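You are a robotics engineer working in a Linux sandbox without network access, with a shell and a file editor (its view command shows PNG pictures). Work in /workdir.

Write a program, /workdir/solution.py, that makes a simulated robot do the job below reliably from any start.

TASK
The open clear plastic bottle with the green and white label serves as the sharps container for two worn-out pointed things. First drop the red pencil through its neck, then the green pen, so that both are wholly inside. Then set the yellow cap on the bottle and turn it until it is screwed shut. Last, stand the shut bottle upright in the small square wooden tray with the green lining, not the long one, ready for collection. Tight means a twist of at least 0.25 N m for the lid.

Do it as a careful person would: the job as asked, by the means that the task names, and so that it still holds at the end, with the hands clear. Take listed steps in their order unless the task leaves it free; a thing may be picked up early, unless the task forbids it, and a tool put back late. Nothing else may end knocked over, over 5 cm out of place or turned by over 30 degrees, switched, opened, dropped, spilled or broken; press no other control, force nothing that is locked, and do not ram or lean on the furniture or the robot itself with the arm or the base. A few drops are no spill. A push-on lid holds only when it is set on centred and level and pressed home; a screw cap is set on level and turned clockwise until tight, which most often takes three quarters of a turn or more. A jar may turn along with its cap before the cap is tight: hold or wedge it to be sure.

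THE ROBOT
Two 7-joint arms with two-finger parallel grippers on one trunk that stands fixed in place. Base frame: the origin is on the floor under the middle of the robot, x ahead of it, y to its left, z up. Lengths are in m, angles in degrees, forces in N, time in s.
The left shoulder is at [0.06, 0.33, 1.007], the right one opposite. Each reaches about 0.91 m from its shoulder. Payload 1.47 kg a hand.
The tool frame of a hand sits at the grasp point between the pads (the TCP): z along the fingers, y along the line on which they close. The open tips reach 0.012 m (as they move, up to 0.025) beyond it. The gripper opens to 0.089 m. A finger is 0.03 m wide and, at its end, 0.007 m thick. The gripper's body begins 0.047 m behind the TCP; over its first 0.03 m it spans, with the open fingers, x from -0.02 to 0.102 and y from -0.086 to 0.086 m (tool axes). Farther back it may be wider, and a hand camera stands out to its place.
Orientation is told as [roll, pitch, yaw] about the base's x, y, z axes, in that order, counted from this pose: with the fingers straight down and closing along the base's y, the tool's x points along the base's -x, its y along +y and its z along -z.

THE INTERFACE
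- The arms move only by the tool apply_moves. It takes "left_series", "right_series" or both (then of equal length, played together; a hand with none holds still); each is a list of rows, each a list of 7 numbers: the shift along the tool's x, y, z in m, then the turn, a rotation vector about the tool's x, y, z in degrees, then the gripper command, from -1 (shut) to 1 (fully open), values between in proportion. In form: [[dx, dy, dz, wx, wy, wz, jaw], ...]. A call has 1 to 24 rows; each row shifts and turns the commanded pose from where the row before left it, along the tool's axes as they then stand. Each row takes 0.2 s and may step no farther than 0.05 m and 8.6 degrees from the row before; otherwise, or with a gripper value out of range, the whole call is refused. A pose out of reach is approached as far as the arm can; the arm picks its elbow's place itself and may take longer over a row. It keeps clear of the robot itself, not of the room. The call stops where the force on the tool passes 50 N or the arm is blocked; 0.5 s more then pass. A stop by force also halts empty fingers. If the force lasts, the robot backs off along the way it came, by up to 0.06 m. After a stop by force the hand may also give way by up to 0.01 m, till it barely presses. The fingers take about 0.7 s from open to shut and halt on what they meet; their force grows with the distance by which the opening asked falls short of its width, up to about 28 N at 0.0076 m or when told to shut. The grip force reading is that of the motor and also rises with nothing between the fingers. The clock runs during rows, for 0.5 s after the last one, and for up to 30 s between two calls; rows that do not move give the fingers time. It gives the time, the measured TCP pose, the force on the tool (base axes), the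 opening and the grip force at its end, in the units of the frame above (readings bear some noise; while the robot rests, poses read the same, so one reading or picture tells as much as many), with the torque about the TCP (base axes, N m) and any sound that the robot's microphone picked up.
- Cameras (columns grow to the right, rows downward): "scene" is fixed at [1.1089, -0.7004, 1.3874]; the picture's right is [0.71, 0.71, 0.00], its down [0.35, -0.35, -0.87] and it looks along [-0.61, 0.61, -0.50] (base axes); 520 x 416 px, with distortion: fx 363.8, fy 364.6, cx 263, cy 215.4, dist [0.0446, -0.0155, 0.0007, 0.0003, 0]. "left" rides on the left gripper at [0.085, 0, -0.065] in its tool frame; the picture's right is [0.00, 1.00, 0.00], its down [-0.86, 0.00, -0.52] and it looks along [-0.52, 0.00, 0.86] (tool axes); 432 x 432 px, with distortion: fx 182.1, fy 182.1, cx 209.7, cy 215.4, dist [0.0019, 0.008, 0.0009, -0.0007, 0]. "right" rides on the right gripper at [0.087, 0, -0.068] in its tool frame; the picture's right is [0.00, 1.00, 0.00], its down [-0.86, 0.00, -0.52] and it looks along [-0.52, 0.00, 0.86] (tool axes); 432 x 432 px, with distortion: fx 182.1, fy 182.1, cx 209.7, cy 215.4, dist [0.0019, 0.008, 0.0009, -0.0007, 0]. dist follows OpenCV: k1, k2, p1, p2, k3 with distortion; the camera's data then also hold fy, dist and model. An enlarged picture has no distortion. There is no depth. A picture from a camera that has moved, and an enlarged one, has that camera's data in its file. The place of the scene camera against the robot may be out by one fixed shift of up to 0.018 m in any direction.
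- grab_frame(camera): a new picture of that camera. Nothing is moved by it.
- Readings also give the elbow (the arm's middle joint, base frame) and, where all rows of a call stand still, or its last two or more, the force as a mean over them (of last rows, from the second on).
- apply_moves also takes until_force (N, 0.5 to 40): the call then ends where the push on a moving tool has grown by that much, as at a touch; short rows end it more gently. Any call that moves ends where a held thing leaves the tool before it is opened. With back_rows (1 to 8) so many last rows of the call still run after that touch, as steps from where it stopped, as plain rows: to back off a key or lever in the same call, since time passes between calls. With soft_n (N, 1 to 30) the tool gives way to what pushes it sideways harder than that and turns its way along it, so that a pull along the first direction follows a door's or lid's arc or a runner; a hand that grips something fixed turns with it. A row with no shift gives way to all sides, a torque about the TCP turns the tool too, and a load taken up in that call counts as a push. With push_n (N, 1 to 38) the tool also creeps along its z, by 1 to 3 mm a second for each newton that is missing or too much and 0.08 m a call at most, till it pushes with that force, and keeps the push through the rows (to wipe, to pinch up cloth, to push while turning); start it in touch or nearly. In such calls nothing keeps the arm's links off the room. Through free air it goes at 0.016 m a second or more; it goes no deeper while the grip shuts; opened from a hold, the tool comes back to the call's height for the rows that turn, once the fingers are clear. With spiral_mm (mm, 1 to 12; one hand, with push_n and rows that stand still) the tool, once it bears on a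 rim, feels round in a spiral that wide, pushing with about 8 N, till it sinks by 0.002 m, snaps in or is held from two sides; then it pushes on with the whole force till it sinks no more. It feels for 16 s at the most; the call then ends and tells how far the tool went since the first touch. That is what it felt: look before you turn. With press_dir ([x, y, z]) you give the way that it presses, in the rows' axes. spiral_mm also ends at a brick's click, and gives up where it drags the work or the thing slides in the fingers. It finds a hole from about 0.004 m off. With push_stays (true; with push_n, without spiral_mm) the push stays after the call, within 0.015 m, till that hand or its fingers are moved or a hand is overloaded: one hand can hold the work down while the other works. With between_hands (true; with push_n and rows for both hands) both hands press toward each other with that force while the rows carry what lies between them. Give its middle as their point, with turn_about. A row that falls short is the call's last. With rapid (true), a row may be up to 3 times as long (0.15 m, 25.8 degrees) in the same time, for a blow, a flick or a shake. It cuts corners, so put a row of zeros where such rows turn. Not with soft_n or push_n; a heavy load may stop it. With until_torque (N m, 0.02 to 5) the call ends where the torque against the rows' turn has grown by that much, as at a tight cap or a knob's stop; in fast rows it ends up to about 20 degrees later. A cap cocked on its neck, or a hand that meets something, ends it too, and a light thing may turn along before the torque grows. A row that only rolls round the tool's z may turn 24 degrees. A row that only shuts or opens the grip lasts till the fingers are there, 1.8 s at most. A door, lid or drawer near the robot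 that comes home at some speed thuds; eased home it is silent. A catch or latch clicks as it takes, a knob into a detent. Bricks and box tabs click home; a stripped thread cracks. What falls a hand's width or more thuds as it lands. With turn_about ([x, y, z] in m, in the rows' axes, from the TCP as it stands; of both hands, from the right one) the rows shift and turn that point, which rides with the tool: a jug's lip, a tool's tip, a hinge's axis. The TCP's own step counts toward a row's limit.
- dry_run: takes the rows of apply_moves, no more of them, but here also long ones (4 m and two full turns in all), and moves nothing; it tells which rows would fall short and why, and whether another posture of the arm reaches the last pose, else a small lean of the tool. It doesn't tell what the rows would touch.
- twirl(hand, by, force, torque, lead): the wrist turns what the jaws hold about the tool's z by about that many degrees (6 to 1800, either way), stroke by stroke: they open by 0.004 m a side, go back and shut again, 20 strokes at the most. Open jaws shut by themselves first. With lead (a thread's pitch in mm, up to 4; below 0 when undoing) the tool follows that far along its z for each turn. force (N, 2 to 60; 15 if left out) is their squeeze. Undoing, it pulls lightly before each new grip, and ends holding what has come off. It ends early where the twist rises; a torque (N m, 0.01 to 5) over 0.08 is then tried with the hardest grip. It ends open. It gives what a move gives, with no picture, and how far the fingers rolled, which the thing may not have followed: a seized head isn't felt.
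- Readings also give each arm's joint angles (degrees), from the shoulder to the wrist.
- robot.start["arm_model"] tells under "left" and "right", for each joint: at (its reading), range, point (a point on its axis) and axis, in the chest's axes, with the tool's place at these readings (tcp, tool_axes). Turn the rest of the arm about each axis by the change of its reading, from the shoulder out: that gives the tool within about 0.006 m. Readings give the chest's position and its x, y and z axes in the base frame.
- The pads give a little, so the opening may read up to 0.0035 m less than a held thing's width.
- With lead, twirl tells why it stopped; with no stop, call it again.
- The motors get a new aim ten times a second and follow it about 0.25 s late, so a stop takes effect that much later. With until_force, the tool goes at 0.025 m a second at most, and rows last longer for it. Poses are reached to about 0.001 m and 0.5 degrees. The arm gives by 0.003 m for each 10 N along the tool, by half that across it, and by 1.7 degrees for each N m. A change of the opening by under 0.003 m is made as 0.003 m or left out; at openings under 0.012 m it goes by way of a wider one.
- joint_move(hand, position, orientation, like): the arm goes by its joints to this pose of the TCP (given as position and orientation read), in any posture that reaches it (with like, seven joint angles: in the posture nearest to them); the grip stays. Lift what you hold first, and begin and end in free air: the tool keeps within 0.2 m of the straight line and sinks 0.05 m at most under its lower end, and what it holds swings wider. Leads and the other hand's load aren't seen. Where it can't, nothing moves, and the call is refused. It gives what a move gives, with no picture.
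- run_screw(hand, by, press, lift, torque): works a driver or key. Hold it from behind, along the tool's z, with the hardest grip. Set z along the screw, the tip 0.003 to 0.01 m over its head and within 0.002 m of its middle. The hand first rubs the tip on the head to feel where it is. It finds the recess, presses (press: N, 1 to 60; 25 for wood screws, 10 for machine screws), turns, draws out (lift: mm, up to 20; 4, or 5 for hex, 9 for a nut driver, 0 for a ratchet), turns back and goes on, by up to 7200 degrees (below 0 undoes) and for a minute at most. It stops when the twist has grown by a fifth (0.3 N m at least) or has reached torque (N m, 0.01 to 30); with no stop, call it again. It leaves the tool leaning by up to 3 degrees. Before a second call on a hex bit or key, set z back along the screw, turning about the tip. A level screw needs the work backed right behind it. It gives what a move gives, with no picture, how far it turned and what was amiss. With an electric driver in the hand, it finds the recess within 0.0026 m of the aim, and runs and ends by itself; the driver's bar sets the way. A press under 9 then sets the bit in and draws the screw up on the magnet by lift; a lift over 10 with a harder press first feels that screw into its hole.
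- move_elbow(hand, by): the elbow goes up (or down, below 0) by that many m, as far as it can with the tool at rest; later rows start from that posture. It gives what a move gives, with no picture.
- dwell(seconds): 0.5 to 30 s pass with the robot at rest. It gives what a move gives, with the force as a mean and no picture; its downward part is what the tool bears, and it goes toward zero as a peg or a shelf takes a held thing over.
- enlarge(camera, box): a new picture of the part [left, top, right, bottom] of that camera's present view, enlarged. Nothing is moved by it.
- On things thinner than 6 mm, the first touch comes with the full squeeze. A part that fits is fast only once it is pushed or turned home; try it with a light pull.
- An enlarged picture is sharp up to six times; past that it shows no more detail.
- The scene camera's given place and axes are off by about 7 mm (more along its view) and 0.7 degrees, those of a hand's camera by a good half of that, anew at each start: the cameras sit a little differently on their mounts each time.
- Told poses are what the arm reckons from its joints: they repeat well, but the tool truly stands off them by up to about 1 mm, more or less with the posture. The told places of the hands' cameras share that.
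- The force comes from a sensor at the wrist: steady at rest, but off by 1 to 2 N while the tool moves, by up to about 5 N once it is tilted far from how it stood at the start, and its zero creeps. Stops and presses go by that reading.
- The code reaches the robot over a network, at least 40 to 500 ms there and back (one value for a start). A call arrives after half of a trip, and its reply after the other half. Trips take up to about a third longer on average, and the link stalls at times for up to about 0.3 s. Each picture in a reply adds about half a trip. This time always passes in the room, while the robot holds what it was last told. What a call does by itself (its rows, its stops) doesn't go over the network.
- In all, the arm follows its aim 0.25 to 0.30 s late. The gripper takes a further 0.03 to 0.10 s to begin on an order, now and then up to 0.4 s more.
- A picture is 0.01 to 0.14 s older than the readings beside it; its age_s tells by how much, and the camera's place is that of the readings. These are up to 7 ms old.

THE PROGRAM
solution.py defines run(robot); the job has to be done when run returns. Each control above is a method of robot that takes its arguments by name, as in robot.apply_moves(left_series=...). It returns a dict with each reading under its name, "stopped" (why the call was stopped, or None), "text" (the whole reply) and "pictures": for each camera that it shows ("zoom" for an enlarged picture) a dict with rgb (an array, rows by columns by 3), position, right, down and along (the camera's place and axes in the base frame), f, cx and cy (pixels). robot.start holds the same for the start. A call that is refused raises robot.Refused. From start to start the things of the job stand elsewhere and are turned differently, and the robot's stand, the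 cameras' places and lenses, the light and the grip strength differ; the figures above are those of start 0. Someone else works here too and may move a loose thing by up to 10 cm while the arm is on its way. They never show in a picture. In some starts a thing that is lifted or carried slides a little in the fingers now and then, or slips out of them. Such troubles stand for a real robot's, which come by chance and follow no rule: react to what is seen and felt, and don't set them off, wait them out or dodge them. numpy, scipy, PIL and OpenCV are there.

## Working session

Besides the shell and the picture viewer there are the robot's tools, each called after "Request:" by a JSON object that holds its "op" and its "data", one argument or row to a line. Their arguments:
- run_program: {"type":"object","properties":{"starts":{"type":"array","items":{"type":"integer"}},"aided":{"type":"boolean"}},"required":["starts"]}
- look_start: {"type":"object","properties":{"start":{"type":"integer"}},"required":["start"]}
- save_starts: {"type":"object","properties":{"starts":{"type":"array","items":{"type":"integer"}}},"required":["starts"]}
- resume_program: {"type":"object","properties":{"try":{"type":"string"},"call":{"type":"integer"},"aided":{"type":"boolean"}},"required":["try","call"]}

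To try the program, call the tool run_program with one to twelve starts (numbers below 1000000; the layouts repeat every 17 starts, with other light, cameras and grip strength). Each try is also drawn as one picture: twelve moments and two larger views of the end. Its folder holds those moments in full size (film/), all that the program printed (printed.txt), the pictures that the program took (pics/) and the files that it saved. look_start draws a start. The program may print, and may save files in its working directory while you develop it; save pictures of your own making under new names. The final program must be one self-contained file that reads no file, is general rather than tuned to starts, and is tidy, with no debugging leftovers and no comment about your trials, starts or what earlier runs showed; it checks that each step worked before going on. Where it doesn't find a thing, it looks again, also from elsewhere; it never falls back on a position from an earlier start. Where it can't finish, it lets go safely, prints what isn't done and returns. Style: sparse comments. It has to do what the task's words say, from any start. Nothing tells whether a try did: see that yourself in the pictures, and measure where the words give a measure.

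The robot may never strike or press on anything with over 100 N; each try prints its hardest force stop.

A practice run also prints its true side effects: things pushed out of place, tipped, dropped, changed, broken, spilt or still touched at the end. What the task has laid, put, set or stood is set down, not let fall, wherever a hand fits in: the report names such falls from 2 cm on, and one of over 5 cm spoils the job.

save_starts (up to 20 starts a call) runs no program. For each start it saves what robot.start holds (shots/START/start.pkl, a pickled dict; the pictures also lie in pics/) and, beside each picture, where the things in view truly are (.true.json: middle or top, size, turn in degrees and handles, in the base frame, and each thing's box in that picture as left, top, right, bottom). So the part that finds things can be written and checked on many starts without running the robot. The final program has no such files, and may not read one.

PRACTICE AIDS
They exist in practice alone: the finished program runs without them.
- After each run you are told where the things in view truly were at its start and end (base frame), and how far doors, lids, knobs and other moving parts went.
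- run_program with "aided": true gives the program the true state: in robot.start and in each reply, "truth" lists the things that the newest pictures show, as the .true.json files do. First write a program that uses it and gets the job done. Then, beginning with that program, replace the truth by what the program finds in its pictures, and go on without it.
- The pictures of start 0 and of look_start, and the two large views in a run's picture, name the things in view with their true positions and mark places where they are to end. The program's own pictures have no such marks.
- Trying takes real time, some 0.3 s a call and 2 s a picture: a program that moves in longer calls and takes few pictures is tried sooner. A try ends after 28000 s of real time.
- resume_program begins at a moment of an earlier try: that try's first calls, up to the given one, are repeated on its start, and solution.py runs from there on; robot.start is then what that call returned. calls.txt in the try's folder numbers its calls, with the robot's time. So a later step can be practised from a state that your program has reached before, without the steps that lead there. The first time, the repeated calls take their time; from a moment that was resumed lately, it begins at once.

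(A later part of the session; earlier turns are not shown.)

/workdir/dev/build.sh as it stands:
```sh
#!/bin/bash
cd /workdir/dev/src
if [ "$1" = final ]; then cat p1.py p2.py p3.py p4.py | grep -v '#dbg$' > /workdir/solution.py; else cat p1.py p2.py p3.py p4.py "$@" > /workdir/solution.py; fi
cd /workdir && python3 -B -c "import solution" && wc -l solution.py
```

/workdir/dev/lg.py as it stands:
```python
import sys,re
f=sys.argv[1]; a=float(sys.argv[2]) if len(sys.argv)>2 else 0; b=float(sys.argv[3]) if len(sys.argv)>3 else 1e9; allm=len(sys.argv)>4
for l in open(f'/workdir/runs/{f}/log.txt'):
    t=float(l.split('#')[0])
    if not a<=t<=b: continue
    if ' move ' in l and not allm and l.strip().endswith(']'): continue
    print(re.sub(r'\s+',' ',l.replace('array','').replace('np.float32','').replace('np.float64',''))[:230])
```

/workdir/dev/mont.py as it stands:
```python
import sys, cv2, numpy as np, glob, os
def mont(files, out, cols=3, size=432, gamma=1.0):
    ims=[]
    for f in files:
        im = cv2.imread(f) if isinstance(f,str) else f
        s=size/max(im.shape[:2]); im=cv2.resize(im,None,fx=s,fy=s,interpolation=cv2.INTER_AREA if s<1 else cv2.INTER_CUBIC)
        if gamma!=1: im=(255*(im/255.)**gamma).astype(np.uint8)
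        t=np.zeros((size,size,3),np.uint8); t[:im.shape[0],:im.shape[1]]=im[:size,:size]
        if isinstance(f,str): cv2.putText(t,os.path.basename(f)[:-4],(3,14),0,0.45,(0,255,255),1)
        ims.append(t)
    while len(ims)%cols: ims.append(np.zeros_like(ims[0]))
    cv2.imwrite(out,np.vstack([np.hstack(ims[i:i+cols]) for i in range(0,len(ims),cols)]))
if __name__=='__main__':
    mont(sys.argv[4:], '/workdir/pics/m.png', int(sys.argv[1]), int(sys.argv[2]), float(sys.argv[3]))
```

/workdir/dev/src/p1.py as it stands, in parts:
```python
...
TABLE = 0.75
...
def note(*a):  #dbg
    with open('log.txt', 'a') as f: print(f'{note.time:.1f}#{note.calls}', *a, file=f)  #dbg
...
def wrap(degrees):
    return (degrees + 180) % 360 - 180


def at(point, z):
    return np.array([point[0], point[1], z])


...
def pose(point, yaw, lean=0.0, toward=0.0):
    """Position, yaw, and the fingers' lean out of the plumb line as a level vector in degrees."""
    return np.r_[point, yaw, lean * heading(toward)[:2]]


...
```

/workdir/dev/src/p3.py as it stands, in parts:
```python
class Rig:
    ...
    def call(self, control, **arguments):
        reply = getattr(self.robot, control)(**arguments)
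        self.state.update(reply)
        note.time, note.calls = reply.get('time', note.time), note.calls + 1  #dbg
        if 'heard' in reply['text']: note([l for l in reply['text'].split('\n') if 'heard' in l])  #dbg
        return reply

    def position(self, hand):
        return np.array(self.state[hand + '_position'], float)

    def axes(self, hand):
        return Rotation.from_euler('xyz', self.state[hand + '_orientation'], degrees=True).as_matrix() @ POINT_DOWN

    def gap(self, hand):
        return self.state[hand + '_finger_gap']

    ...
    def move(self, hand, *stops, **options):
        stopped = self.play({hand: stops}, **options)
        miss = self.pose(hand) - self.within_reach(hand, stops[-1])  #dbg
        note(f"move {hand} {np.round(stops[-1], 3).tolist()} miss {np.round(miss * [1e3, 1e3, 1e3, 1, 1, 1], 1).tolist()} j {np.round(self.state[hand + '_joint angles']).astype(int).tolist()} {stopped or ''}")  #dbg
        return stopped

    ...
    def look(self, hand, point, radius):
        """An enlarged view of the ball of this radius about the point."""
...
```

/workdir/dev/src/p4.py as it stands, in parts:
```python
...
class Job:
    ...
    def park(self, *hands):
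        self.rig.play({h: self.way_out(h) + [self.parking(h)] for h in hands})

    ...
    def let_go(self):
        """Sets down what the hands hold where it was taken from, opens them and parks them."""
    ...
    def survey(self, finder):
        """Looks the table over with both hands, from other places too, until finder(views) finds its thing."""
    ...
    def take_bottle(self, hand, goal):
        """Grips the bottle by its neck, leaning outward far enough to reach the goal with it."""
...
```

```bash
cd /workdir; for r in 24 28 37; do echo == $r; python3 dev/lg.py 010_start$r 0 500 all | grep -E -B2 "picked|left the tool;|held " | grep -E "picked|left the tool|held [0-9]|heard|move" | cut -c1-200; done
```

```text
== 24
40.1#22 move right [0.654, -0.134, 0.776, 279.986, 0.0, 0.0] miss [0.2, 0.4, -0.5, 0.0, 0.0, 0.3] j [37, 46, -25, 87, 23, 52, -95] 
41.3#23 move right [0.654, -0.134, 0.776, 279.986, 0.0, 0.0] miss [0.0, 0.6, 0.8, 0.1, -0.1, -0.1] j [38, 46, -25, 86, 23, 53, -95] 
42.8#24 picked -0.000500000000000056 0.0072 [0.0, 0.0, 0.0] 
45.0#25 move right [0.654, -0.134, 1.03, 279.986, 0.0, 0.0] miss [-1.0, 0.2, -1.0, 0.1, -0.2, -0.1] j [36, 36, -31, 61, 17, 87, -90] 
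48.9#26 ['heard: thud, thud'] 
48.9#26 move right [0.509, -0.098, 1.088, 82.177, 12.251, 89.162] miss [60.4, -14.7, -24.8, 82.0, -12.0, -88.9] j [64, 22, -53, 82, 17, 84, 28] stopped in row 16 (right hand): the held thing left the 
48.9#26 TROUBLE drop the pencil in stopped in row 16 (right hand): the held thing left the tool 
84.7#44 move right [0.577, -0.102, 0.776, 176.767, 0.0, 0.0] miss [0.5, -0.9, 0.2, 0.0, 0.2, 0.3] j [157, -51, -123, 102, -51, 56, 58] 
85.9#45 move right [0.577, -0.102, 0.776, 176.767, 0.0, 0.0] miss [-0.1, 0.6, 0.2, 0.0, 0.1, -0.2] j [157, -51, -123, 102, -51, 57, 58] 
87.4#46 picked 0.00019999999999997797 0.0068 [0.1, 0.1, 0.0] 
89.6#47 move right [0.577, -0.102, 1.03, 176.767, 0.0, 0.0] miss [0.3, -1.2, -0.8, 0.0, -0.2, 0.2] j [153, -35, -108, 83, -33, 86, 47] 
92.2#48 ['heard: thud'] 
92.2#48 move right [0.508, -0.099, 1.088, 82.206, 12.205, 89.169] miss [24.1, -2.0, -20.4, 31.9, -12.3, -89.3] j [150, -19, -113, 89, -18, 84, 104] stopped in row 9 (right hand): the held thing left t
92.2#48 TROUBLE drop the pencil in stopped in row 9 (right hand): the held thing left the tool 
131.3#67 move right [0.539, -0.099, 0.776, 125.15, 0.0, 0.0] miss [-0.4, 0.1, 0.2, 0.1, 0.1, -0.0] j [162, -39, -132, 112, -40, 47, 107] 
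132.5#68 move right [0.539, -0.099, 0.776, 125.15, 0.0, 0.0] miss [0.7, -0.3, 0.4, 0.1, 0.1, -0.0] j [162, -39, -132, 112, -40, 47, 107] 
133.9#69 picked 0.00019999999999997797 0.0068 [0.1, -0.2, 0.9] 
146.5#74 move right [0.522, -0.0, 1.083, 82.107, 12.36, 89.147] miss [1.2, -0.8, -1.5, -0.1, 0.2, -0.0] j [144, -6, -128, 126, 102, 69, 47] 
146.5#75 held 0.89 0.7777777777777778 [ 0.1022 -0. 0.0227] [ 1. -0. 0.001] 
148.3#76 move right [0.522, -0.001, 1.073, 82.107, 12.352, 89.089] miss [-1.1, 0.3, 0.5, -0.2, 0.3, 0.0] j [144, -7, -128, 127, 103, 69, 45] 
151.6#77 move right [0.522, -0.001, 1.015, 82.107, 12.352, 89.089] miss [0.9, 0.5, -0.5, -0.0, 0.2, 0.0] j [148, -17, -131, 127, 101, 65, 36] 
151.6#78 held 0.75 0.6666666666666666 [ 0.1016 -0. 0.0225] [ 1. -0. -0.0008] 
173.2#90 move right [0.553, -0.41, 0.776, 127.949, 0.0, 0.0] miss [0.2, 0.2, 0.2, -0.1, -0.2, -0.3] j [140, -27, -148, 121, -23, 38, 59] 
174.4#91 move right [0.553, -0.41, 0.776, 127.949, 0.0, 0.0] miss [-0.2, -0.0, -0.1, 0.2, 0.2, -0.1] j [140, -27, -148, 121, -23, 38, 59] 
175.8#92 picked 0.00019999999999997797 0.012 [-0.1, 0.1, -0.1] 
177.8#93 move right [0.553, -0.41, 1.03, 127.949, 0.0, 0.0] miss [0.4, -0.3, -79.9, 0.2, 0.3, -0.1] j [134, -8, -141, 112, -6, 61, 47] stopped in row 5 (right hand): the held thing left the tool; the 
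177.8#93 TROUBLE drop the pen in stopped in row 5 (right hand): the held thing left the tool 
222.3#117 move right [0.495, -0.379, 0.776, 128.141, 0.0, 0.0] miss [0.5, -0.4, -0.2, 0.2, 0.1, 0.3] j [137, -17, -145, 135, -18, 32, 58] 
223.6#118 move right [0.495, -0.379, 0.776, 128.141, 0.0, 0.0] miss [-0.5, 0.2, 0.1, 0.2, 0.0, -0.2] j [138, -17, -145, 135, -19, 32, 59] 
224.8#119 picked -0.00019999999999997797 0.01 [0.0, 0.0, 0.1] 
227.0#120 move right [0.495, -0.379, 1.03, 128.141, 0.0, 0.0] miss [-0.2, -0.2, 0.3, -0.3, -0.1, -0.2] j [130, 11, -140, 115, 7, 73, 40] 
230.2#121 ['heard: thud, thud'] 
230.2#121 move right [0.508, -0.098, 1.088, 82.203, 12.209, 89.168] miss [-0.8, -1.3, 1.4, 0.5, -10.3, -75.0] j [135, 3, -115, 101, 16, 74, 114] stopped in row 11 (right hand): the held thing left the
230.2#121 TROUBLE drop the pen in stopped in row 11 (right hand): the held thing left the tool 
== 28
100.4#59 move right [0.638, -0.128, 0.776, 271.262, 0.0, 0.0] miss [-0.1, -0.6, -1.1, -0.1, -0.2, -0.4] j [159, -58, -124, 88, -53, 64, -43] 
101.5#60 move right [0.638, -0.128, 0.776, 271.262, 0.0, 0.0] miss [0.4, 0.4, 0.3, -0.1, -0.0, 0.1] j [159, -58, -123, 88, -53, 63, -43] 
102.8#61 picked -0.0010999999999999899 0.0069 [-0.3, -0.1, 0.2] 
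105.0#62 move right [0.638, -0.128, 1.03, 271.262, 0.0, 0.0] miss [-0.7, -1.2, -0.7, -0.1, 0.1, 0.1] j [161, -45, -112, 66, -41, 92, -52] 
113.3#64 ['heard: thud, thud'] 
113.3#64 move right [0.526, -0.113, 1.088, 79.718, 16.065, 88.555] miss [0.7, 0.3, 0.6, -0.1, -5.5, -30.4] j [139, 10, -137, 121, 71, 71, 73] stopped in row 11 (right hand): the held thing left the to
113.3#64 TROUBLE drop the pencil in stopped in row 11 (right hand): the held thing left the tool 
147.9#82 move right [0.599, -0.22, 0.776, 284.166, 0.0, 0.0] miss [-0.1, 1.0, 0.0, 0.1, -0.1, -0.2] j [155, -39, -139, 107, -35, 47, -70] 
149.0#83 move right [0.599, -0.22, 0.776, 284.166, 0.0, 0.0] miss [-0.0, -0.8, 0.1, 0.1, 0.0, 0.3] j [154, -39, -138, 108, -34, 47, -70] 
150.4#84 picked 0.0 0.0073 [-0.1, -0.2, 0.1] 
167.7#90 move right [0.542, -0.015, 1.083, 79.75, 16.014, 88.564] miss [0.0, -0.1, -0.4, -0.1, 0.1, -0.0] j [146, -8, -132, 124, 102, 68, 47] 
167.7#91 held 0.81 0.7777777777777778 [0.0989 0. 0.0216] [1. 0. 0.0058] 
169.3#92 move right [0.543, -0.013, 1.07, 79.75, 15.955, 88.238] miss [-0.4, 0.2, 0.5, -0.3, 0.2, -0.1] j [146, -9, -132, 125, 102, 67, 45] 
172.4#93 move right [0.543, -0.013, 1.012, 79.75, 15.955, 88.238] miss [-0.2, -0.4, -0.8, -0.2, 0.1, 0.0] j [149, -18, -133, 126, 101, 64, 36] 
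172.4#94 held 0.76 0.7222222222222222 [0.0972 0. 0.0207] [1. 0. 0.0028] 
194.2#106 move right [0.631, -0.514, 0.776, 192.825, 0.0, 0.0] miss [-0.2, 0.1, 0.1, -0.0, 0.0, 0.0] j [137, -43, -149, 94, -27, 50, -14] 
195.3#107 move right [0.631, -0.514, 0.776, 192.825, 0.0, 0.0] miss [-0.5, 0.2, -0.1, -0.0, 0.0, 0.0] j [137, -43, -149, 94, -27, 50, -14] 
196.4#108 picked 9.999999999998899e-05 0.0119 [-0.2, -0.1, 0.3] 
198.5#109 move right [0.631, -0.514, 1.03, 192.825, 0.0, 0.0] miss [-1.6, -0.3, 0.2, -0.0, -0.1, 0.1] j [136, -30, -142, 72, -18, 84, -21] 
202.6#110 ['heard: thud'] 
202.6#110 move right [0.525, -0.112, 1.088, 79.75, 16.014, 88.564] miss [0.4, 1.2, -0.4, -0.3, -15.1, -85.3] j [149, -10, -119, 91, -6, 81, 131] stopped in row 17 (right hand): the held thing left the
202.6#110 TROUBLE drop the pen in stopped in row 17 (right hand): the held thing left the tool 
236.4#128 move right [0.509, -0.346, 0.776, 258.46, 0.0, 0.0] miss [-0.6, -0.5, -0.2, -0.2, -0.1, 0.2] j [135, -21, -139, 132, -24, 34, -63] 
237.7#129 move right [0.509, -0.346, 0.776, 258.46, 0.0, 0.0] miss [0.4, -0.7, -0.5, -0.2, -0.1, 0.2] j [135, -21, -139, 132, -25, 34, -63] 
239.0#130 picked -0.00019999999999997797 0.0099 [-0.9, 0.2, 4.7] 
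255.9#136 move right [0.543, -0.014, 1.083, 79.726, 16.052, 88.557] miss [-1.1, 0.4, 0.1, 0.1, -0.1, 0.1] j [142, -9, -127, 124, 102, 67, 46] 
255.9#137 held 0.6 0.7407407407407407 [0.1023 0. 0.0207] [ 1. -0. 0.0029] 
257.4#138 move right [0.543, -0.013, 1.073, 79.726, 16.022, 88.393] miss [0.5, 0.0, -0.5, 0.1, -0.3, -0.1] j [142, -11, -127, 124, 101, 66, 46] 
260.6#139 move right [0.543, -0.013, 1.015, 79.726, 16.022, 88.393] miss [0.6, -0.4, -0.1, 0.2, -0.3, -0.1] j [145, -20, -129, 125, 99, 62, 37] 
260.6#140 held 0.64 0.6851851851851852 [ 0.1021 -0. 0.0203] [ 1. -0. 0.0007] 
428.5#229 move left [0.63, 0.12, 0.778, 189.636, 0.0, 0.0] miss [0.3, 0.5, -1.0, 0.1, 0.2, 0.0] j [-127, -49, 137, 91, 39, 55, 7] 
429.6#230 move left [0.63, 0.12, 0.778, 189.636, 0.0, 0.0] miss [0.4, -0.5, 0.8, 0.1, 0.2, 0.0] j [-127, -49, 137, 91, 39, 55, 8] 
430.7#231 cap picked 0.0314 [ 0.0002 -0.0006 0.0011 -0.1356 -0.1151 0.0821] 
== 37
39.6#22 move right [0.454, -0.117, 0.776, 274.645, 0.0, 0.0] miss [0.4, 0.4, 0.1, 0.3, 0.1, -0.4] j [45, 16, -16, 133, 7, 32, -72] 
40.7#23 move right [0.454, -0.117, 0.776, 274.645, 0.0, 0.0] miss [-0.4, -0.4, 0.2, 0.3, -0.1, 0.1] j [44, 16, -16, 133, 8, 32, -72] 
42.1#24 picked 9.999999999998899e-05 0.0077 [0.0, 0.0, 0.1] 
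44.3#25 move right [0.454, -0.117, 1.03, 274.645, 0.0, 0.0] miss [-1.3, -0.4, -1.0, 0.3, 0.2, 0.1] j [44, -7, -15, 114, -2, 72, -65] 
46.1#26 ['heard: thud'] 
46.1#26 move right [0.639, -0.096, 1.088, 74.995, 23.301, 86.931] miss [-147.0, -17.7, -45.8, 158.6, -23.2, -86.8] j [41, 1, -14, 104, 0, 75, -27] stopped in row 6 (right hand): the held thing left th
46.1#26 TROUBLE drop the pencil in stopped in row 6 (right hand): the held thing left the tool 
76.2#43 move right [0.488, -0.117, 0.776, 246.659, 0.0, 0.0] miss [-0.7, 0.4, -0.5, -0.2, -0.1, -0.2] j [50, 22, -23, 126, 14, 35, -50] 
77.3#44 move right [0.488, -0.117, 0.776, 246.659, 0.0, 0.0] miss [0.4, -0.4, -0.1, -0.1, 0.4, 0.2] j [50, 21, -23, 127, 14, 34, -50] 
78.5#45 picked -0.000500000000000056 0.0077 [0.0, -0.4, 0.1] 
96.2#51 move right [0.665, 0.001, 1.083, 75.005, 23.285, 86.936] miss [0.5, -1.7, 0.4, -0.0, 0.0, -0.0] j [35, 26, -28, 100, 114, 76, 56] 
96.2#52 held 0.76 0.7777777777777778 [ 0.0949 -0. 0.0219] [1. 0. 0.0003] 
98.6#53 move right [0.665, 0.002, 1.066, 75.005, 23.281, 86.92] miss [-0.4, 1.2, -1.0, -0.0, 0.0, 0.0] j [35, 28, -27, 101, 115, 76, 54] 
101.8#54 move right [0.665, 0.002, 1.008, 75.005, 23.281, 86.92] miss [0.6, -0.0, 1.4, 0.2, -0.3, 0.1] j [34, 33, -27, 102, 118, 80, 49] 
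101.8#55 held 0.66 0.6111111111111112 [ 0.1002 -0. 0.0214] [1. 0. 0.0004] 
128.4#68 move right [0.536, -0.365, 0.776, 347.279, 0.0, 0.0] miss [-0.4, -1.1, 0.1, 0.2, -0.2, 0.0] j [6, 20, -10, 127, 6, 34, -176] 
129.6#69 move right [0.536, -0.365, 0.776, 347.279, 0.0, 0.0] miss [-0.2, 0.3, 0.2, -0.3, -0.2, 0.0] j [6, 20, -10, 127, 6, 34, -176] 
131.0#70 picked 9.999999999998899e-05 0.0119 [0.3, 0.1, 0.2] 
152.3#77 move right [0.665, 0.002, 1.083, 75.027, 23.253, 86.944] miss [0.1, -1.2, 1.0, -0.1, 0.2, -0.1] j [17, 24, -5, 100, 107, 68, 54] 
152.3#78 held 0.54 0.5185185185185185 [ 0.0987 -0. 0.0223] [1. 0. 0.007] 
153.9#79 move right [0.665, 0.002, 1.07, 75.027, 23.15, 86.559] miss [-0.3, 0.2, -1.2, -0.1, 0.3, 0.3] j [16, 25, -4, 101, 108, 69, 52] 
157.9#80 move right [0.665, 0.002, 1.012, 75.027, 23.15, 86.559] miss [-0.0, 0.8, 0.5, 0.5, -0.7, -0.2] j [16, 30, -4, 101, 109, 71, 46] 
157.9#81 held 0.56 0.46296296296296297 [ 0.0995 -0. 0.0211] [ 1. -0. -0.0066] 
247.3#126 move left [0.579, 0.122, 0.778, 232.766, 0.0, 0.0] miss [0.0, -0.3, -0.2, 0.0, 0.3, 0.0] j [160, -44, -132, 105, -42, 51, 101] 
248.5#127 move left [0.579, 0.122, 0.778, 232.766, 0.0, 0.0] miss [-0.1, -0.4, 0.0, -0.1, 0.3, 0.0] j [160, -44, -132, 105, -42, 51, 101] 
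249.6#128 cap picked 0.0315 [-0.0001 -0.0004 -0.0001 -0.0668 0.2803 0.0379] 
```

```bash
cd /workdir; for r in 25 26 29 40 35; do echo == $r; python3 dev/lg.py 010_start$r 0 500 | grep -E "picked|held |TROUBLE|seated|spiral|set down|neck gap|relocate|DONE" | cut -c1-170; done
```

```text
== 25
42.6#24 picked 0.0007000000000000339 0.0076 [-0.1, -0.2, 0.2] 
58.7#31 held 0.77 0.7407407407407407 [0.1018 0. 0.0249] [1. 0. 0.0074] 
63.6#34 held 0.73 0.6111111111111112 [ 0.1067 -0. 0.0249] [1. 0. 0.0043] 
71.5#38 DONE drop the pencil in 
94.6#49 picked 0.00019999999999997797 0.012 [0.1, -0.2, 0.3] 
115.8#57 held 0.54 0.5 [ 0.1013 -0. 0.0244] [0.9999 0. 0.0135] 
120.7#60 held 0.53 0.5740740740740741 [ 0.1023 -0. 0.0245] [0.9999 0. 0.0126] 
127.6#64 DONE drop the pen in 
138.3#70 relocate [ 0.6824 -0.0087 0.9475] [0.605 0.025 0.75 ] 773 
166.7#83 neck gap 0.0256 
172.4#85 set down 0.0005496383882590593 0.0256 [-0.1, -0.3, 0.0] 
214.4#110 cap picked 0.0316 [-0.0003 -0.0002 0.0006 -0.4739 -0.1863 0.3087] 
223.4#117 held cap [0.0008 0.0013 0.0281] 0.9777777777777777 0.0006473786894332916 
230.3#121 seated 0.006599999999999939 [0.6056 0.0282 0.9845] [0.1, 0.1, 0.8] 
257.1#133 DONE screw the cap on 
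268.2#140 neck gap 0.0312 
279.0#145 set down 0.0008496383882590263 0.0312 [-0.2, 0.7, 0.5] 
284.3#150 DONE stand the bottle in the tray 
== 26
43.2#25 picked 0.00039999999999995595 0.0068 [0.1, -0.3, 0.4] 
54.2#31 held 0.9 0.7962962962962963 [0.1012 0. 0.024 ] [1. 0. 0.0006] 
58.5#34 held 0.83 0.7592592592592593 [ 0.0998 -0. 0.0226] [ 1. 0. -0.0051] 
64.6#38 DONE drop the pencil in 
84.3#49 picked -0.0007000000000000339 0.012 [0.1, -0.3, -0.4] 
102.7#57 held 0.59 0.6666666666666666 [ 0.1021 -0. 0.0214] [ 1. 0. -0.0074] 
107.0#60 held 0.62 0.5370370370370371 [0.1017 0. 0.0206] [ 0.9999 0. -0.0129] 
112.9#64 DONE drop the pen in 
122.1#70 relocate [0.5752 0.103 0.9475] [0.525 0.05 0.75 ] 309 
136.0#77 neck gap 0.0252 
141.2#79 set down 0.00044963838825907033 0.0252 [0.1, -0.2, 0.5] 
186.7#106 cap picked 0.0316 [-0. -0.0001 0.0001 0.2594 0. 0. ] 
194.5#113 held cap [0.0039 0.0006 0.0276] 1.0 -0.00028989944403510636 
198.4#117 seated -1.1102230246251565e-16 [0.5261 0.0456 0.9906] [-0.3, 0.0, 0.5] 
205.5#118 spiral 0.006399999999999961 ['time: 205.5', 'left_position: [0.5264, 0.0486, 0.9842]'] 
230.4#131 DONE screw the cap on 
240.1#138 neck gap 0.0312 
249.2#143 set down -0.0003503616117409526 0.0312 [-0.3, 0.0, 0.0] 
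253.5#148 DONE stand the bottle in the tray 
== 29
59.2#34 picked -0.0010999999999999899 0.0 [-0.2, -0.3, 0.2] 
59.2#34 TROUBLE drop the pencil in the pencil is not in the fingers 
103.4#55 picked 0.0008000000000000229 0.0075 [0.1, 0.0, 0.2] 
114.9#61 held 0.78 0.8333333333333334 [ 0.0989 -0. 0.0202] [ 0.9999 0. -0.0121] 
120.0#64 held 0.69 0.6666666666666666 [ 0.0997 -0. 0.0193] [ 0.9999 -0. -0.0127] 
127.0#68 DONE drop the pencil in 
147.8#79 picked 0.0009000000000000119 0.012 [0.1, -0.2, 0.4] 
164.5#86 held 0.56 0.5555555555555556 [ 0.1023 -0. 0.016 ] [ 1. -0. -0.0095] 
169.5#89 held 0.58 0.5370370370370371 [ 0.1027 -0. 0.0148] [ 1. -0. -0.0078] 
176.6#93 DONE drop the pen in 
208.1#114 TROUBLE screw the cap on the fingers met something on their way to the cap 
279.1#148 cap picked 0.0312 [ 0.0003 -0.0004 0.0001 0.184 -0.4506 0.2166] 
290.4#155 held cap [-0.0004 -0.0008 0.0276] 1.0 1.9900594827071173e-05 
297.1#159 seated 0.008899999999999908 [0.6111 0.0209 0.9817] [0.8, -0.7, 0.6] 
324.6#171 DONE screw the cap on 
336.9#178 neck gap 0.0312 
346.9#183 set down 0.00034963838825908134 0.0312 [-0.5, -0.1, 0.4] 
353.0#188 DONE stand the bottle in the tray 
== 40
38.2#24 picked -0.0006000000000000449 0.0072 [0.3, -0.2, -0.2] 
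53.8#31 held 0.91 0.7592592592592593 [ 0.107 -0. 0.0231] [ 1. 0. -0.0019] 
58.2#34 held 0.85 0.7222222222222222 [0.1056 0. 0.0217] [ 1. -0. -0.0051] 
64.4#38 DONE drop the pencil in 
79.0#48 picked 0.00029999999999996696 0.012 [0.5, 0.4, 1.7] 
92.0#54 held 0.59 0.6851851851851852 [0.1067 0. 0.0214] [1. 0. 0.005] 
97.1#57 held 0.59 0.6481481481481481 [0.1067 0. 0.0206] [ 1. -0. -0.002] 
103.1#61 DONE drop the pen in 
135.7#84 cap picked 0.0317 [-0.0004 -0.0004 0.0002 -0.0393 0.0962 0.0272] 
146.8#91 held cap [0.0004 0.0003 0.0277] 1.0 -0.0003826715735498527 
152.0#95 seated 0.006799999999999917 [0.6263 0.0579 0.9839] [-0.1, 0.5, 0.2] 
176.8#107 DONE screw the cap on 
188.9#114 neck gap 0.0312 
197.1#119 set down 0.0008832726777183763 0.0312 [0.5, 0.0, -0.2] 
203.7#124 DONE stand the bottle in the tray 
== 35
42.5#25 picked -0.0006000000000000449 0.0068 [0.2, -0.3, 0.0] 
54.5#31 held 0.93 0.8333333333333334 [0.0994 0. 0.0251] [ 0.9999 -0. 0.0102] 
58.8#34 held 0.85 0.6481481481481481 [0.0977 0. 0.0241] [ 1. -0. 0.0046] 
65.8#38 DONE drop the pencil in 
82.4#49 picked 0.00029999999999996696 0.012 [0.5, -0.5, -0.3] 
98.0#56 held 0.55 0.6296296296296297 [0.1042 0. 0.0217] [ 1. 0. -0.0042] 
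102.2#59 held 0.6 0.6481481481481481 [0.1038 0. 0.0219] [ 1. 0. -0.0006] 
108.3#63 DONE drop the pen in 
137.9#87 cap picked 0.0312 [ 0.0001 -0.0003 0.0001 0.3341 -0.2202 0.039 ] 
145.5#94 held cap [ 0.001 -0.0005 0.0276] 1.0 -0.0002080070014451933 
150.1#98 seated 0.006599999999999939 [ 0.5217 -0.0641 0.984 ] [0.1, 0.1, 0.6] 
174.5#110 DONE screw the cap on 
184.3#117 neck gap 0.0308 
188.9#120 TROUBLE stand the bottle in the tray a thing was no longer where it had been seen 
224.8#139 neck gap 0.0308 
229.4#142 TROUBLE stand the bottle in the tray a thing was no longer where it had been seen 
262.5#161 neck gap 0.0308 
267.1#164 TROUBLE stand the bottle in the tray a thing was no longer where it had been seen 
```

```bash
cd /workdir; cat > dev/src/x_slide.py <<'E'

def run(robot):
    job = Job(robot); rig = job.rig
    def truth(name, hand):
        r = rig.call('grab_frame', camera='scene')
        for t in r['truth']['things'] if isinstance(r['truth'], dict) else r['truth']:
            if t['name'] == name:
                c = np.array(t.get('centre', t.get('top')))
                note('truth', name, np.round(rig.axes(hand).T @ (c - rig.position(hand)) * 1e3, 1), round(wrap(t['yaw'] - rig.pose(hand)[3])), 'gap', rig.gap(hand), rig.state[hand + '_grasp_force'], np.round(rig.position(hand), 3), t.get('size'))
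                return
        note('truth none', rig.gap(hand))
    job.survey(lambda v: v)
    job.park('right')
    goal = at(job.bottle, TABLE)
    held = job.take_bottle('left', goal)
    truth('water bottle', 'left')
    for i in range(12):
        q = held + [0, 0.06 * (i % 2), 0.04 + 0.05 * (i > 3), 0, 0, 0]
        q2 = held + [0, 0.06 * (1 - i % 2), 0.04 + 0.05 * (i > 3), 0, 0, 0]
        s = rig.move('left', q, q2, q, step=0.015)
        truth('water bottle', 'left')
        if s: break
    rig.look('left', job.bottle, 0.1)
    job.let_go()
E
dev/build.sh x_slide.py
```

```text
1151 solution.py
```

Request:
{"op": "run_program", "data": {
  "starts": [24,28,37,0],
  "aided": true
}}

```text
start 24: the program ran to its end; ended at 87 s after 49 calls; force stops 0; side effects: none; picture: runs/011_start24/film.png
truly, at the start (base frame, m): pencil middle [0.65, -0.119, 0.754], turned 100.0 degrees; water bottle middle [0.524, 0.022, 0.856], turned -62.0 degrees; pen middle [0.573, -0.432, 0.755], turned -51.0 degrees; weighing tray top [0.581, 0.299, 0.755], turned 8.0 degrees
truly, at the end (base frame, m): pencil middle [0.65, -0.119, 0.754], turned 100.0 degrees; water bottle middle [0.522, 0.024, 0.856], turned -57.0 degrees; pen middle [0.573, -0.432, 0.755], turned -51.0 degrees; weighing tray top [0.581, 0.299, 0.755], turned 8.0 degrees; weighing tray middle [0.581, 0.299, 0.758], turned 8.0 degrees
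truly, parts that move: clock rocker turns from -6 (shut) to 6 (open) degrees: -6 at the start, -6 to -6 on the way, -6 at the end; clock start button slides from 0 (shut) to 3 (open) mm: -0 at the start, -0 to -0 on the way, -0 at the end; clock minutes button slides from 0 (shut) to 3 (open) mm: -0 at the start, -0 to -0 on the way, -0 at the end; clock reset button slides from 0 (shut) to 3 (open) mm: -0 at the start, -0 to -0 on the way, -0 at the end; clock power switch slides from 0 (shut) to 14 (open) mm: 14 at the start, 14 to 14 on the way, 14 at the end

start 28: the program ran to its end; ended at 45 s after 31 calls; force stops 0; side effects: none; picture: runs/011_start28/film.png
truly, at the start (base frame, m): pencil middle [0.634, -0.031, 0.754], turned 91.0 degrees; water bottle middle [0.563, -0.049, 0.856], turned 59.0 degrees; pen middle [0.658, -0.509, 0.755], turned 14.0 degrees; weighing tray top [0.639, 0.199, 0.755], turned 94.0 degrees
truly, at the end (base frame, m): pencil middle [0.634, -0.031, 0.754], turned 91.0 degrees; water bottle middle [0.564, -0.008, 0.856], turned 74.0 degrees; pen middle [0.658, -0.509, 0.755], turned 14.0 degrees; weighing tray top [0.639, 0.199, 0.755], turned 94.0 degrees
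truly, parts that move: clock rocker turns from -6 (shut) to 6 (open) degrees: -6 at the start, -6 to -6 on the way, -6 at the end; clock minutes button slides from 0 (shut) to 3 (open) mm: -0 at the start, -0 to -0 on the way, -0 at the end; clock start button slides from 0 (shut) to 3 (open) mm: -0 at the start, -0 to -0 on the way, -0 at the end; battery lid turns from 0 (shut) to 88 (open) degrees: -0 at the start, -0 to -0 on the way, -0 at the end; battery lid catch slides from 0 (shut) to 9 (open) mm: 0 at the start, 0 to 0 on the way, 0 at the end

start 37: the program ran to its end; ended at 63 s after 39 calls; force stops 0; side effects: none; picture: runs/011_start37/film.png
truly, at the start (base frame, m): pencil middle [0.453, -0.109, 0.754], turned 94.0 degrees; water bottle middle [0.671, 0.021, 0.856], turned -33.0 degrees; pen middle [0.511, -0.358, 0.755], turned 167.0 degrees; weighing tray top [0.622, 0.256, 0.755], turned 2.0 degrees
truly, at the end (base frame, m): pencil middle [0.453, -0.109, 0.754], turned 94.0 degrees; water bottle middle [0.672, 0.059, 0.856], turned -44.0 degrees; pen middle [0.511, -0.358, 0.755], turned 167.0 degrees; weighing tray top [0.622, 0.256, 0.755], turned 2.0 degrees
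truly, parts that move: clock rocker turns from -6 (shut) to 6 (open) degrees: -6 at the start, -6 to -6 on the way, -6 at the end; clock minutes button slides from 0 (shut) to 3 (open) mm: -0 at the start, -0 to -0 on the way, -0 at the end; clock start button slides from 0 (shut) to 3 (open) mm: -0 at the start, -0 to -0 on the way, -0 at the end; clock reset button slides from 0 (shut) to 3 (open) mm: -0 at the start, -0 to -0 on the way, -0 at the end; clock power switch slides from 0 (shut) to 14 (open) mm: 14 at the start, 14 to 14 on the way, 14 at the end; ink pad lid turns from 0 (shut) to 130 (open) degrees: -0 at the start, -0 to -0 on the way, -0 at the end

start 0: the program ran to its end; ended at 72 s after 49 calls; force stops 0; side effects: none; picture: runs/011_start0/film.png
truly, at the start (base frame, m): pencil middle [0.446, -0.298, 0.754], turned 65.0 degrees; water bottle middle [0.489, 0.134, 0.856], turned 25.0 degrees; pen middle [0.603, -0.491, 0.755], turned 164.0 degrees; weighing tray top [0.626, 0.301, 0.755], turned -93.0 degrees
truly, at the end (base frame, m): pencil middle [0.446, -0.298, 0.754], turned 65.0 degrees; water bottle middle [0.496, 0.13, 0.856], turned 21.0 degrees; pen middle [0.603, -0.491, 0.755], turned 164.0 degrees; weighing tray top [0.626, 0.301, 0.755], turned -93.0 degrees; weighing tray middle [0.626, 0.301, 0.758], turned -93.0 degrees
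truly, parts that move: clock rocker turns from -6 (shut) to 6 (open) degrees: -6 at the start, -6 to -6 on the way, -6 at the end; clock start button slides from 0 (shut) to 3 (open) mm: -0 at the start, -0 to -0 on the way, -0 at the end; clock minutes button slides from 0 (shut) to 3 (open) mm: -0 at the start, -0 to -0 on the way, -0 at the end; clock reset button slides from 0 (shut) to 3 (open) mm: -0 at the start, -0 to -0 on the way, -0 at the end; clock power switch slides from 0 (shut) to 14 (open) mm: 14 at the start, 14 to 14 on the way, 14 at the end
```

```bash
cd /workdir; for r in 24 28 37 0; do echo == $r; python3 dev/lg.py 011_start$r 0 500 | grep -E "truth|left the|neck gap|heard" | cut -c1-170; done
```

```text
== 24
23.4#17 neck gap 0.0264 
23.4#18 truth water bottle [-20.3 1. 104.6] 152 gap 0.0264 28.4 [0.523 0.025 0.964] [0.064, 0.064, 0.213] 
27.2#20 truth water bottle [-20.2 1.1 104.5] 152 gap 0.0264 27.9 [0.522 0.026 1.003] [0.064, 0.064, 0.213] 
31.3#22 truth water bottle [-20.2 0.7 105.3] 152 gap 0.0264 28.1 [0.522 0.085 1.002] [0.064, 0.064, 0.213] 
35.4#24 truth water bottle [-20.3 0.6 104.5] 152 gap 0.0264 27.5 [0.522 0.025 1.004] [0.064, 0.064, 0.213] 
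39.7#26 truth water bottle [-20.4 0.9 105.2] 152 gap 0.0264 28.1 [0.522 0.085 1.003] [0.064, 0.064, 0.213] 
44.4#28 truth water bottle [-20.2 0.6 104.4] 152 gap 0.0264 27.7 [0.522 0.026 1.052] [0.064, 0.064, 0.213] 
48.5#30 truth water bottle [-19.7 0.2 104.8] 152 gap 0.0264 27.4 [0.522 0.084 1.054] [0.064, 0.064, 0.213] 
52.8#32 truth water bottle [-19.7 0.5 104.5] 153 gap 0.0264 27.4 [0.522 0.025 1.053] [0.064, 0.064, 0.213] 
57.3#34 truth water bottle [-20.2 0.3 105. ] 152 gap 0.0264 27.7 [0.522 0.085 1.053] [0.064, 0.064, 0.213] 
61.6#36 truth water bottle [-20.3 1.3 105.7] 152 gap 0.0264 28.3 [0.523 0.025 1.055] [0.064, 0.064, 0.213] 
66.0#38 truth water bottle [-20. 0.8 105.2] 152 gap 0.0264 28.0 [0.522 0.085 1.052] [0.064, 0.064, 0.213] 
70.3#40 truth water bottle [-20.7 1.4 105.2] 152 gap 0.0264 28.0 [0.522 0.025 1.053] [0.064, 0.064, 0.213] 
74.7#42 truth water bottle [-20.3 0.8 106.4] 157 gap 0.0256 28.2 [0.522 0.085 1.053] [0.064, 0.064, 0.213] 
== 28
22.0#17 neck gap 0.0257 
22.0#18 truth water bottle [-19.3 0.2 105.4] -84 gap 0.0257 27.7 [ 0.561 -0.048 0.964] [0.064, 0.064, 0.213] 
25.7#20 truth water bottle [-19.5 0.5 105.9] -83 gap 0.0257 28.2 [ 0.56 -0.047 1.003] [0.064, 0.064, 0.213] 
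29.5#22 truth water bottle [-19.3 0.6 105.2] -83 gap 0.0257 28.0 [0.561 0.012 1.003] [0.064, 0.064, 0.213] 
33.3#24 truth water bottle [-19.5 0.3 105.2] -83 gap 0.0257 27.4 [ 0.56 -0.048 1.003] [0.064, 0.064, 0.213] 
37.4#25 move left [0.56, 0.012, 1.003, 143.329, 9.625, -7.167] miss [0.5, 0.4, 1.1, -0.0, 0.1, 0.2] j [61, 16, -33, 97, 12, 58, -12] stopped in row 15 (left hand): the he
37.4#26 truth water bottle [-16.4 15.2 148.1] -69 gap 0.0 22.6 [0.561 0.013 1.004] [0.064, 0.064, 0.213] 
== 37
24.1#17 neck gap 0.0259 
24.1#18 truth water bottle [-16.6 1.3 104.8] 174 gap 0.0259 25.2 [0.667 0.024 0.963] [0.064, 0.064, 0.213] 
27.8#20 truth water bottle [-16.7 1. 106.2] 171 gap 0.0255 24.7 [0.666 0.025 1.003] [0.064, 0.064, 0.213] 
31.7#22 truth water bottle [-16.4 1.5 105.3] 172 gap 0.0255 24.7 [0.667 0.085 1.003] [0.064, 0.064, 0.213] 
35.8#24 truth water bottle [-16.6 1.1 105.5] 172 gap 0.0255 24.9 [0.666 0.024 1.003] [0.064, 0.064, 0.213] 
39.9#26 truth water bottle [-16.1 1. 105.1] 172 gap 0.0255 25.1 [0.667 0.085 1.003] [0.064, 0.064, 0.213] 
44.3#28 truth water bottle [-16.9 1.1 106.3] 172 gap 0.0255 24.8 [0.667 0.023 1.054] [0.064, 0.064, 0.213] 
48.4#30 truth water bottle [-16.3 1.6 105.7] 171 gap 0.0255 24.5 [0.667 0.086 1.053] [0.064, 0.064, 0.213] 
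52.5#32 truth water bottle [-16.8 0.5 106. ] 171 gap 0.0255 24.9 [0.666 0.024 1.053] [0.064, 0.064, 0.213] 
56.5#33 move left [0.667, 0.084, 1.053, 153.24, 10.715, -5.403] miss [0.1, 0.6, -1.3, 0.2, -0.1, 0.1] j [44, 30, -34, 70, 19, 73, -14] stopped in row 15 (left hand): the 
56.5#34 truth water bottle [-24.3 21. 195.1] 163 gap 0.0 20.7 [0.667 0.085 1.052] [0.064, 0.064, 0.213] 
== 0
18.9#17 neck gap 0.0269 
18.9#18 truth water bottle [-18.7 -0.5 105. ] -130 gap 0.0269 27.9 [0.486 0.136 0.964] [0.064, 0.064, 0.213] 
22.1#20 truth water bottle [-18.4 -0.4 105.7] -129 gap 0.0269 27.6 [0.484 0.135 1.003] [0.064, 0.064, 0.213] 
25.8#22 truth water bottle [-19.2 -0.2 105.3] -130 gap 0.0269 27.8 [0.485 0.195 1.003] [0.064, 0.064, 0.213] 
29.4#24 truth water bottle [-18.9 -0.5 105.1] -130 gap 0.0269 28.2 [0.484 0.135 1.003] [0.064, 0.064, 0.213] 
33.0#26 truth water bottle [-18.8 -0.6 105.5] -130 gap 0.0269 27.9 [0.484 0.195 1.003] [0.064, 0.064, 0.213] 
36.9#28 truth water bottle [-19.4 -0.6 113.3] -134 gap 0.0255 27.6 [0.485 0.135 1.054] [0.064, 0.064, 0.213] 
40.5#30 truth water bottle [-20.1 -0.6 112.9] -134 gap 0.0255 28.0 [0.484 0.196 1.053] [0.064, 0.064, 0.213] 
44.2#32 truth water bottle [-20. -0.4 112.8] -134 gap 0.0255 28.2 [0.486 0.135 1.054] [0.064, 0.064, 0.213] 
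47.9#34 truth water bottle [-19.8 -0.7 112.9] -134 gap 0.0255 27.7 [0.485 0.196 1.054] [0.064, 0.064, 0.213] 
51.5#36 truth water bottle [-19.6 -0.7 112.7] -134 gap 0.0255 27.5 [0.485 0.136 1.053] [0.064, 0.064, 0.213] 
55.0#38 truth water bottle [-19.3 -0.2 112.8] -134 gap 0.0255 27.6 [0.484 0.196 1.052] [0.064, 0.064, 0.213] 
58.6#40 truth water bottle [-19.8 -0. 112.8] -134 gap 0.0255 28.0 [0.485 0.135 1.054] [0.064, 0.064, 0.213] 
62.3#42 truth water bottle [-19.3 -1. 112.3] -134 gap 0.0255 28.0 [0.485 0.196 1.053] [0.064, 0.064, 0.213] 
```

```bash
cd /workdir; python3 dev/lg.py 010_start26 198 232 | grep -E "turn|spiral" | cut -c1-150; python3 dev/lg.py 010_start29 297 325 | grep turn | cut -c1-150;  python3 dev/lg.py 010_start28 0 100 | cut -c1-190; python3 dev/lg.py 010_start29 20 104 | grep -E "stick|picked" | cut -c1-150
python3 dev/mont.py 4 380 0.8 $(for r in 25 26 28 29 40 37; do ls runs/010_start$r/pics/*_zoom.png | tail -2; done)
```

```text
205.5#118 turn [ 0.5264 0.0486 0.9842 309. -0.3109 -0.2517] 0.0064 [0.0, -0.1, 0.9] [0.0, -0.03, 0.0] 0.0316 stopped in row 3 (left hand): it sank and
205.5#118 spiral 0.006399999999999961 ['time: 205.5', 'left_position: [0.5264, 0.0486, 0.9842]'] 
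211.3#119 turn [ 0.5256 0.0483 0.9829 189.2004 -0.4776 -0.1787] 0.0077 [-4.1, 0.8, 4.9] [0.01, 0.07, 0.02] 0.0316 
216.7#120 turn [ 0.5265 0.049 0.9814 68.9995 -0.3517 -0.0792] 0.0092 [-1.5, 2.2, 3.0] [0.07, 0.03, 0.02] 0.0316 
218.0#121 turn [ 0.5257 0.0491 0.9816 60.1995 -0.3597 -0.0245] 0.009 [-1.0, 1.3, 1.1] [-0.01, 0.05, -0.18] 0.0316 stopped in row 4 (left hand): the to
218.8#122 turn [ 0.5262 0.049 0.9815 57.8998 -0.2226 0.0216] 0.0091 [0.1, 0.0, 0.6] [-0.03, 0.0, 0.19] 0.0316 
219.7#123 turn [ 0.5266 0.049 0.9814 54.7998 -0.197 -0.1058] 0.0092 [0.3, -0.5, -0.2] [0.02, 0.01, 0.24] 0.0316 
220.5#124 turn [ 0.5267 0.0489 0.9813 51.5998 -0.2026 -0.0946] 0.0093 [0.2, -0.2, 0.1] [0.02, 0.02, 0.31] 0.0316 
221.3#125 turn [ 0.5268 0.0489 0.9813 48.5998 -0.2073 -0.0839] 0.0093 [0.2, -0.3, 0.1] [-0.02, 0.0, 0.35] 0.0316 
222.2#126 turn [ 0.5269 0.0489 0.9813 45.5998 -0.2114 -0.0729] 0.0093 [0.0, -0.7, -0.2] [0.0, 0.01, 0.41] 0.0316 
304.0#160 turn [ 0.6106 0.0212 0.9802 190.7 -0.2948 -0.0557] 0.0104 [-1.6, 1.2, 3.7] [0.08, -0.12, 0.04] 0.0312 
309.6#161 turn [ 0.6113 0.0222 0.9791 70.7998 -0.1602 -0.156 ] 0.0115 [-0.9, 1.5, 4.6] [0.18, -0.14, 0.02] 0.0312 
311.0#162 turn [ 0.611 0.0222 0.9792 62.3999 -0.1349 -0.0423] 0.0114 [-0.6, 1.1, 0.6] [0.03, 0.0, -0.18] 0.0312 stopped in row 4 (left hand): the torq
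312.1#163 turn [ 0.6115 0.0221 0.9791 59.8 -0.0503 -0.0864] 0.0115 [0.2, -0.6, -0.4] [0.03, 0.02, 0.2] 0.0312 
313.1#164 turn [ 0.6115 0.0221 0.979 56.7 -0.0549 -0.0836] 0.0116 [-0.2, -0.6, -0.1] [0.04, -0.03, 0.26] 0.0312 
314.1#165 turn [ 0.6116 0.0221 0.979 53.4 -0.0596 -0.0803] 0.0116 [-0.3, -0.1, -0.7] [-0.05, -0.04, 0.31] 0.0312 
315.3#166 turn [ 0.6116 0.022 0.979 50.4 -0.0637 -0.0771] 0.0116 [0.0, -0.4, -0.2] [0.0, 0.02, 0.37] 0.0312 
2.6#5 survey [ 0.5702 -0.0498 0.9475] [0.2722 0. ] 
9.0#10 survey [ 0.5704 -0.0501 0.9475] [0.278 0. ] 
9.0#10 relocate [ 0.5704 -0.0501 0.9475] [ 0.545 -0. 0.75 ] 4202 
22.3#14 near right find_ring 0.01 [ 0.5638 -0.05 0.9475] [0.2396] 0.8222222222222222 0.0007239693626695765 
26.4#17 near right find_ring 0.01 [ 0.5635 -0.0486 0.9475] [0.201] 0.8 0.0009188127150477088 
26.4#17 calib right [0.2 0.5 0.1] [-0.02 0.01 0. ] cost 0.0 [ 0.5637 -0.0493 0.9475] [ 0. 0. 0. -0. -0. 0.] 
29.3#19 near right find_ring 0.01 [ 0.5626 -0.0499 0.9475] [0.2765] 0.9555555555555556 0.0014866343279949206 
34.9#23 neck gap 0.0261 
40.3#25 move right [0.542, -0.002, 0.958, 214.237, 9.921, 6.751] miss [-0.2, 0.4, 4.9, -0.1, 0.4, 0.1] j [96, 38, -78, 102, 44, 62, -28] stopped in row 13 (right hand): the force on the tool
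40.3#25 set down -5.036161174098563e-05 0.0261 [0.2, -0.1, 1.0] 
52.1#31 near left find_ring 0.01 [ 0.5412 -0.0006 0.9475] [0.3313] 0.9333333333333333 0.0009081747797377775 
56.1#34 near left find_ring 0.01 [0.5507 0.0031 0.9475] [0.367] 0.8888888888888888 0.0007101541742202041 
58.9#36 near left find_ring 0.01 [ 0.5595 -0.0029 0.9475] [0.339] 0.7777777777777778 0.001353514801072017 
58.9#36 calib left [ 0. -3.6 -6.6] [0.26 0.17 0.18] cost 4.6 [0.5461 0.0012 0.9475] [ 0.1 0. -0. -0.2 -0.1 -0.1 0.2 0.1 0.3] 
67.8#40 stick pencil (([0.6323, 0.0526, 0.7538]), ([-0.0227, 0.9997, 0. ])) [(0.99, 0.92), (0.99, -0.8), (0.68, -3.56), (0.68, -0.02)] 
69.6#42 stick pencil None [(0.96, -0.43), (0.96, -0.69), (0.67, -3.25), (0.67, 0.13)] 
69.6#42 TROUBLE drop the pencil in the pencil was no longer where it had been seen 
83.7#51 survey [0.5478 0.0079 0.9475] [0.0108 0.2377] 
95.2#55 stick pencil (([ 0.6362, -0.026 , 0.7538]), ([-0.0242, 0.9997, 0. ])) [(0.98, 0.92), (0.98, -0.8), (0.67, -3.51), (0.67, -0.04)] 
97.1#57 stick pencil (([ 0.6361, -0.0283, 0.7538]), ([-0.022 , 0.9998, 0. ])) [(0.96, 0.5), (0.96, -1.4), (0.66, -3.77), (0.66, -0.02)] 
51.0#28 stick pencil (([ 0.5808, -0.1996, 0.7538]), ([-0.2557, -0.9668, -0. ])) [(1.0, -0.51), (1.0, 1.39), (0.63, -0.07), (0.63, -3.02)] 
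53.2#30 stick pencil (([ 0.58 , -0.2005, 0.7538]), ([-0.2563, -0.9666, -0. ])) [(0.95, -0.86), (0.95, 0.84), (0.59, -0.09), (0.59, -2.72)] 
59.2#34 picked -0.0010999999999999899 0.0 [-0.2, -0.3, 0.2] 
95.3#49 stick pencil (([ 0.6305, -0.1881, 0.7538]), ([-0.2555, -0.9668, -0. ])) [(1.0, -0.53), (1.0, 1.72), (0.64, 0.01), (0.64, -3.07)] 
97.3#51 stick pencil (([ 0.63 , -0.1886, 0.7538]), ([-0.2524, -0.9676, -0. ])) [(0.95, -0.77), (0.95, 1.07), (0.55, -0.1), (0.55, -3.01)] 
103.4#55 picked 0.0008000000000000229 0.0075 [0.1, 0.0, 0.2] 
```

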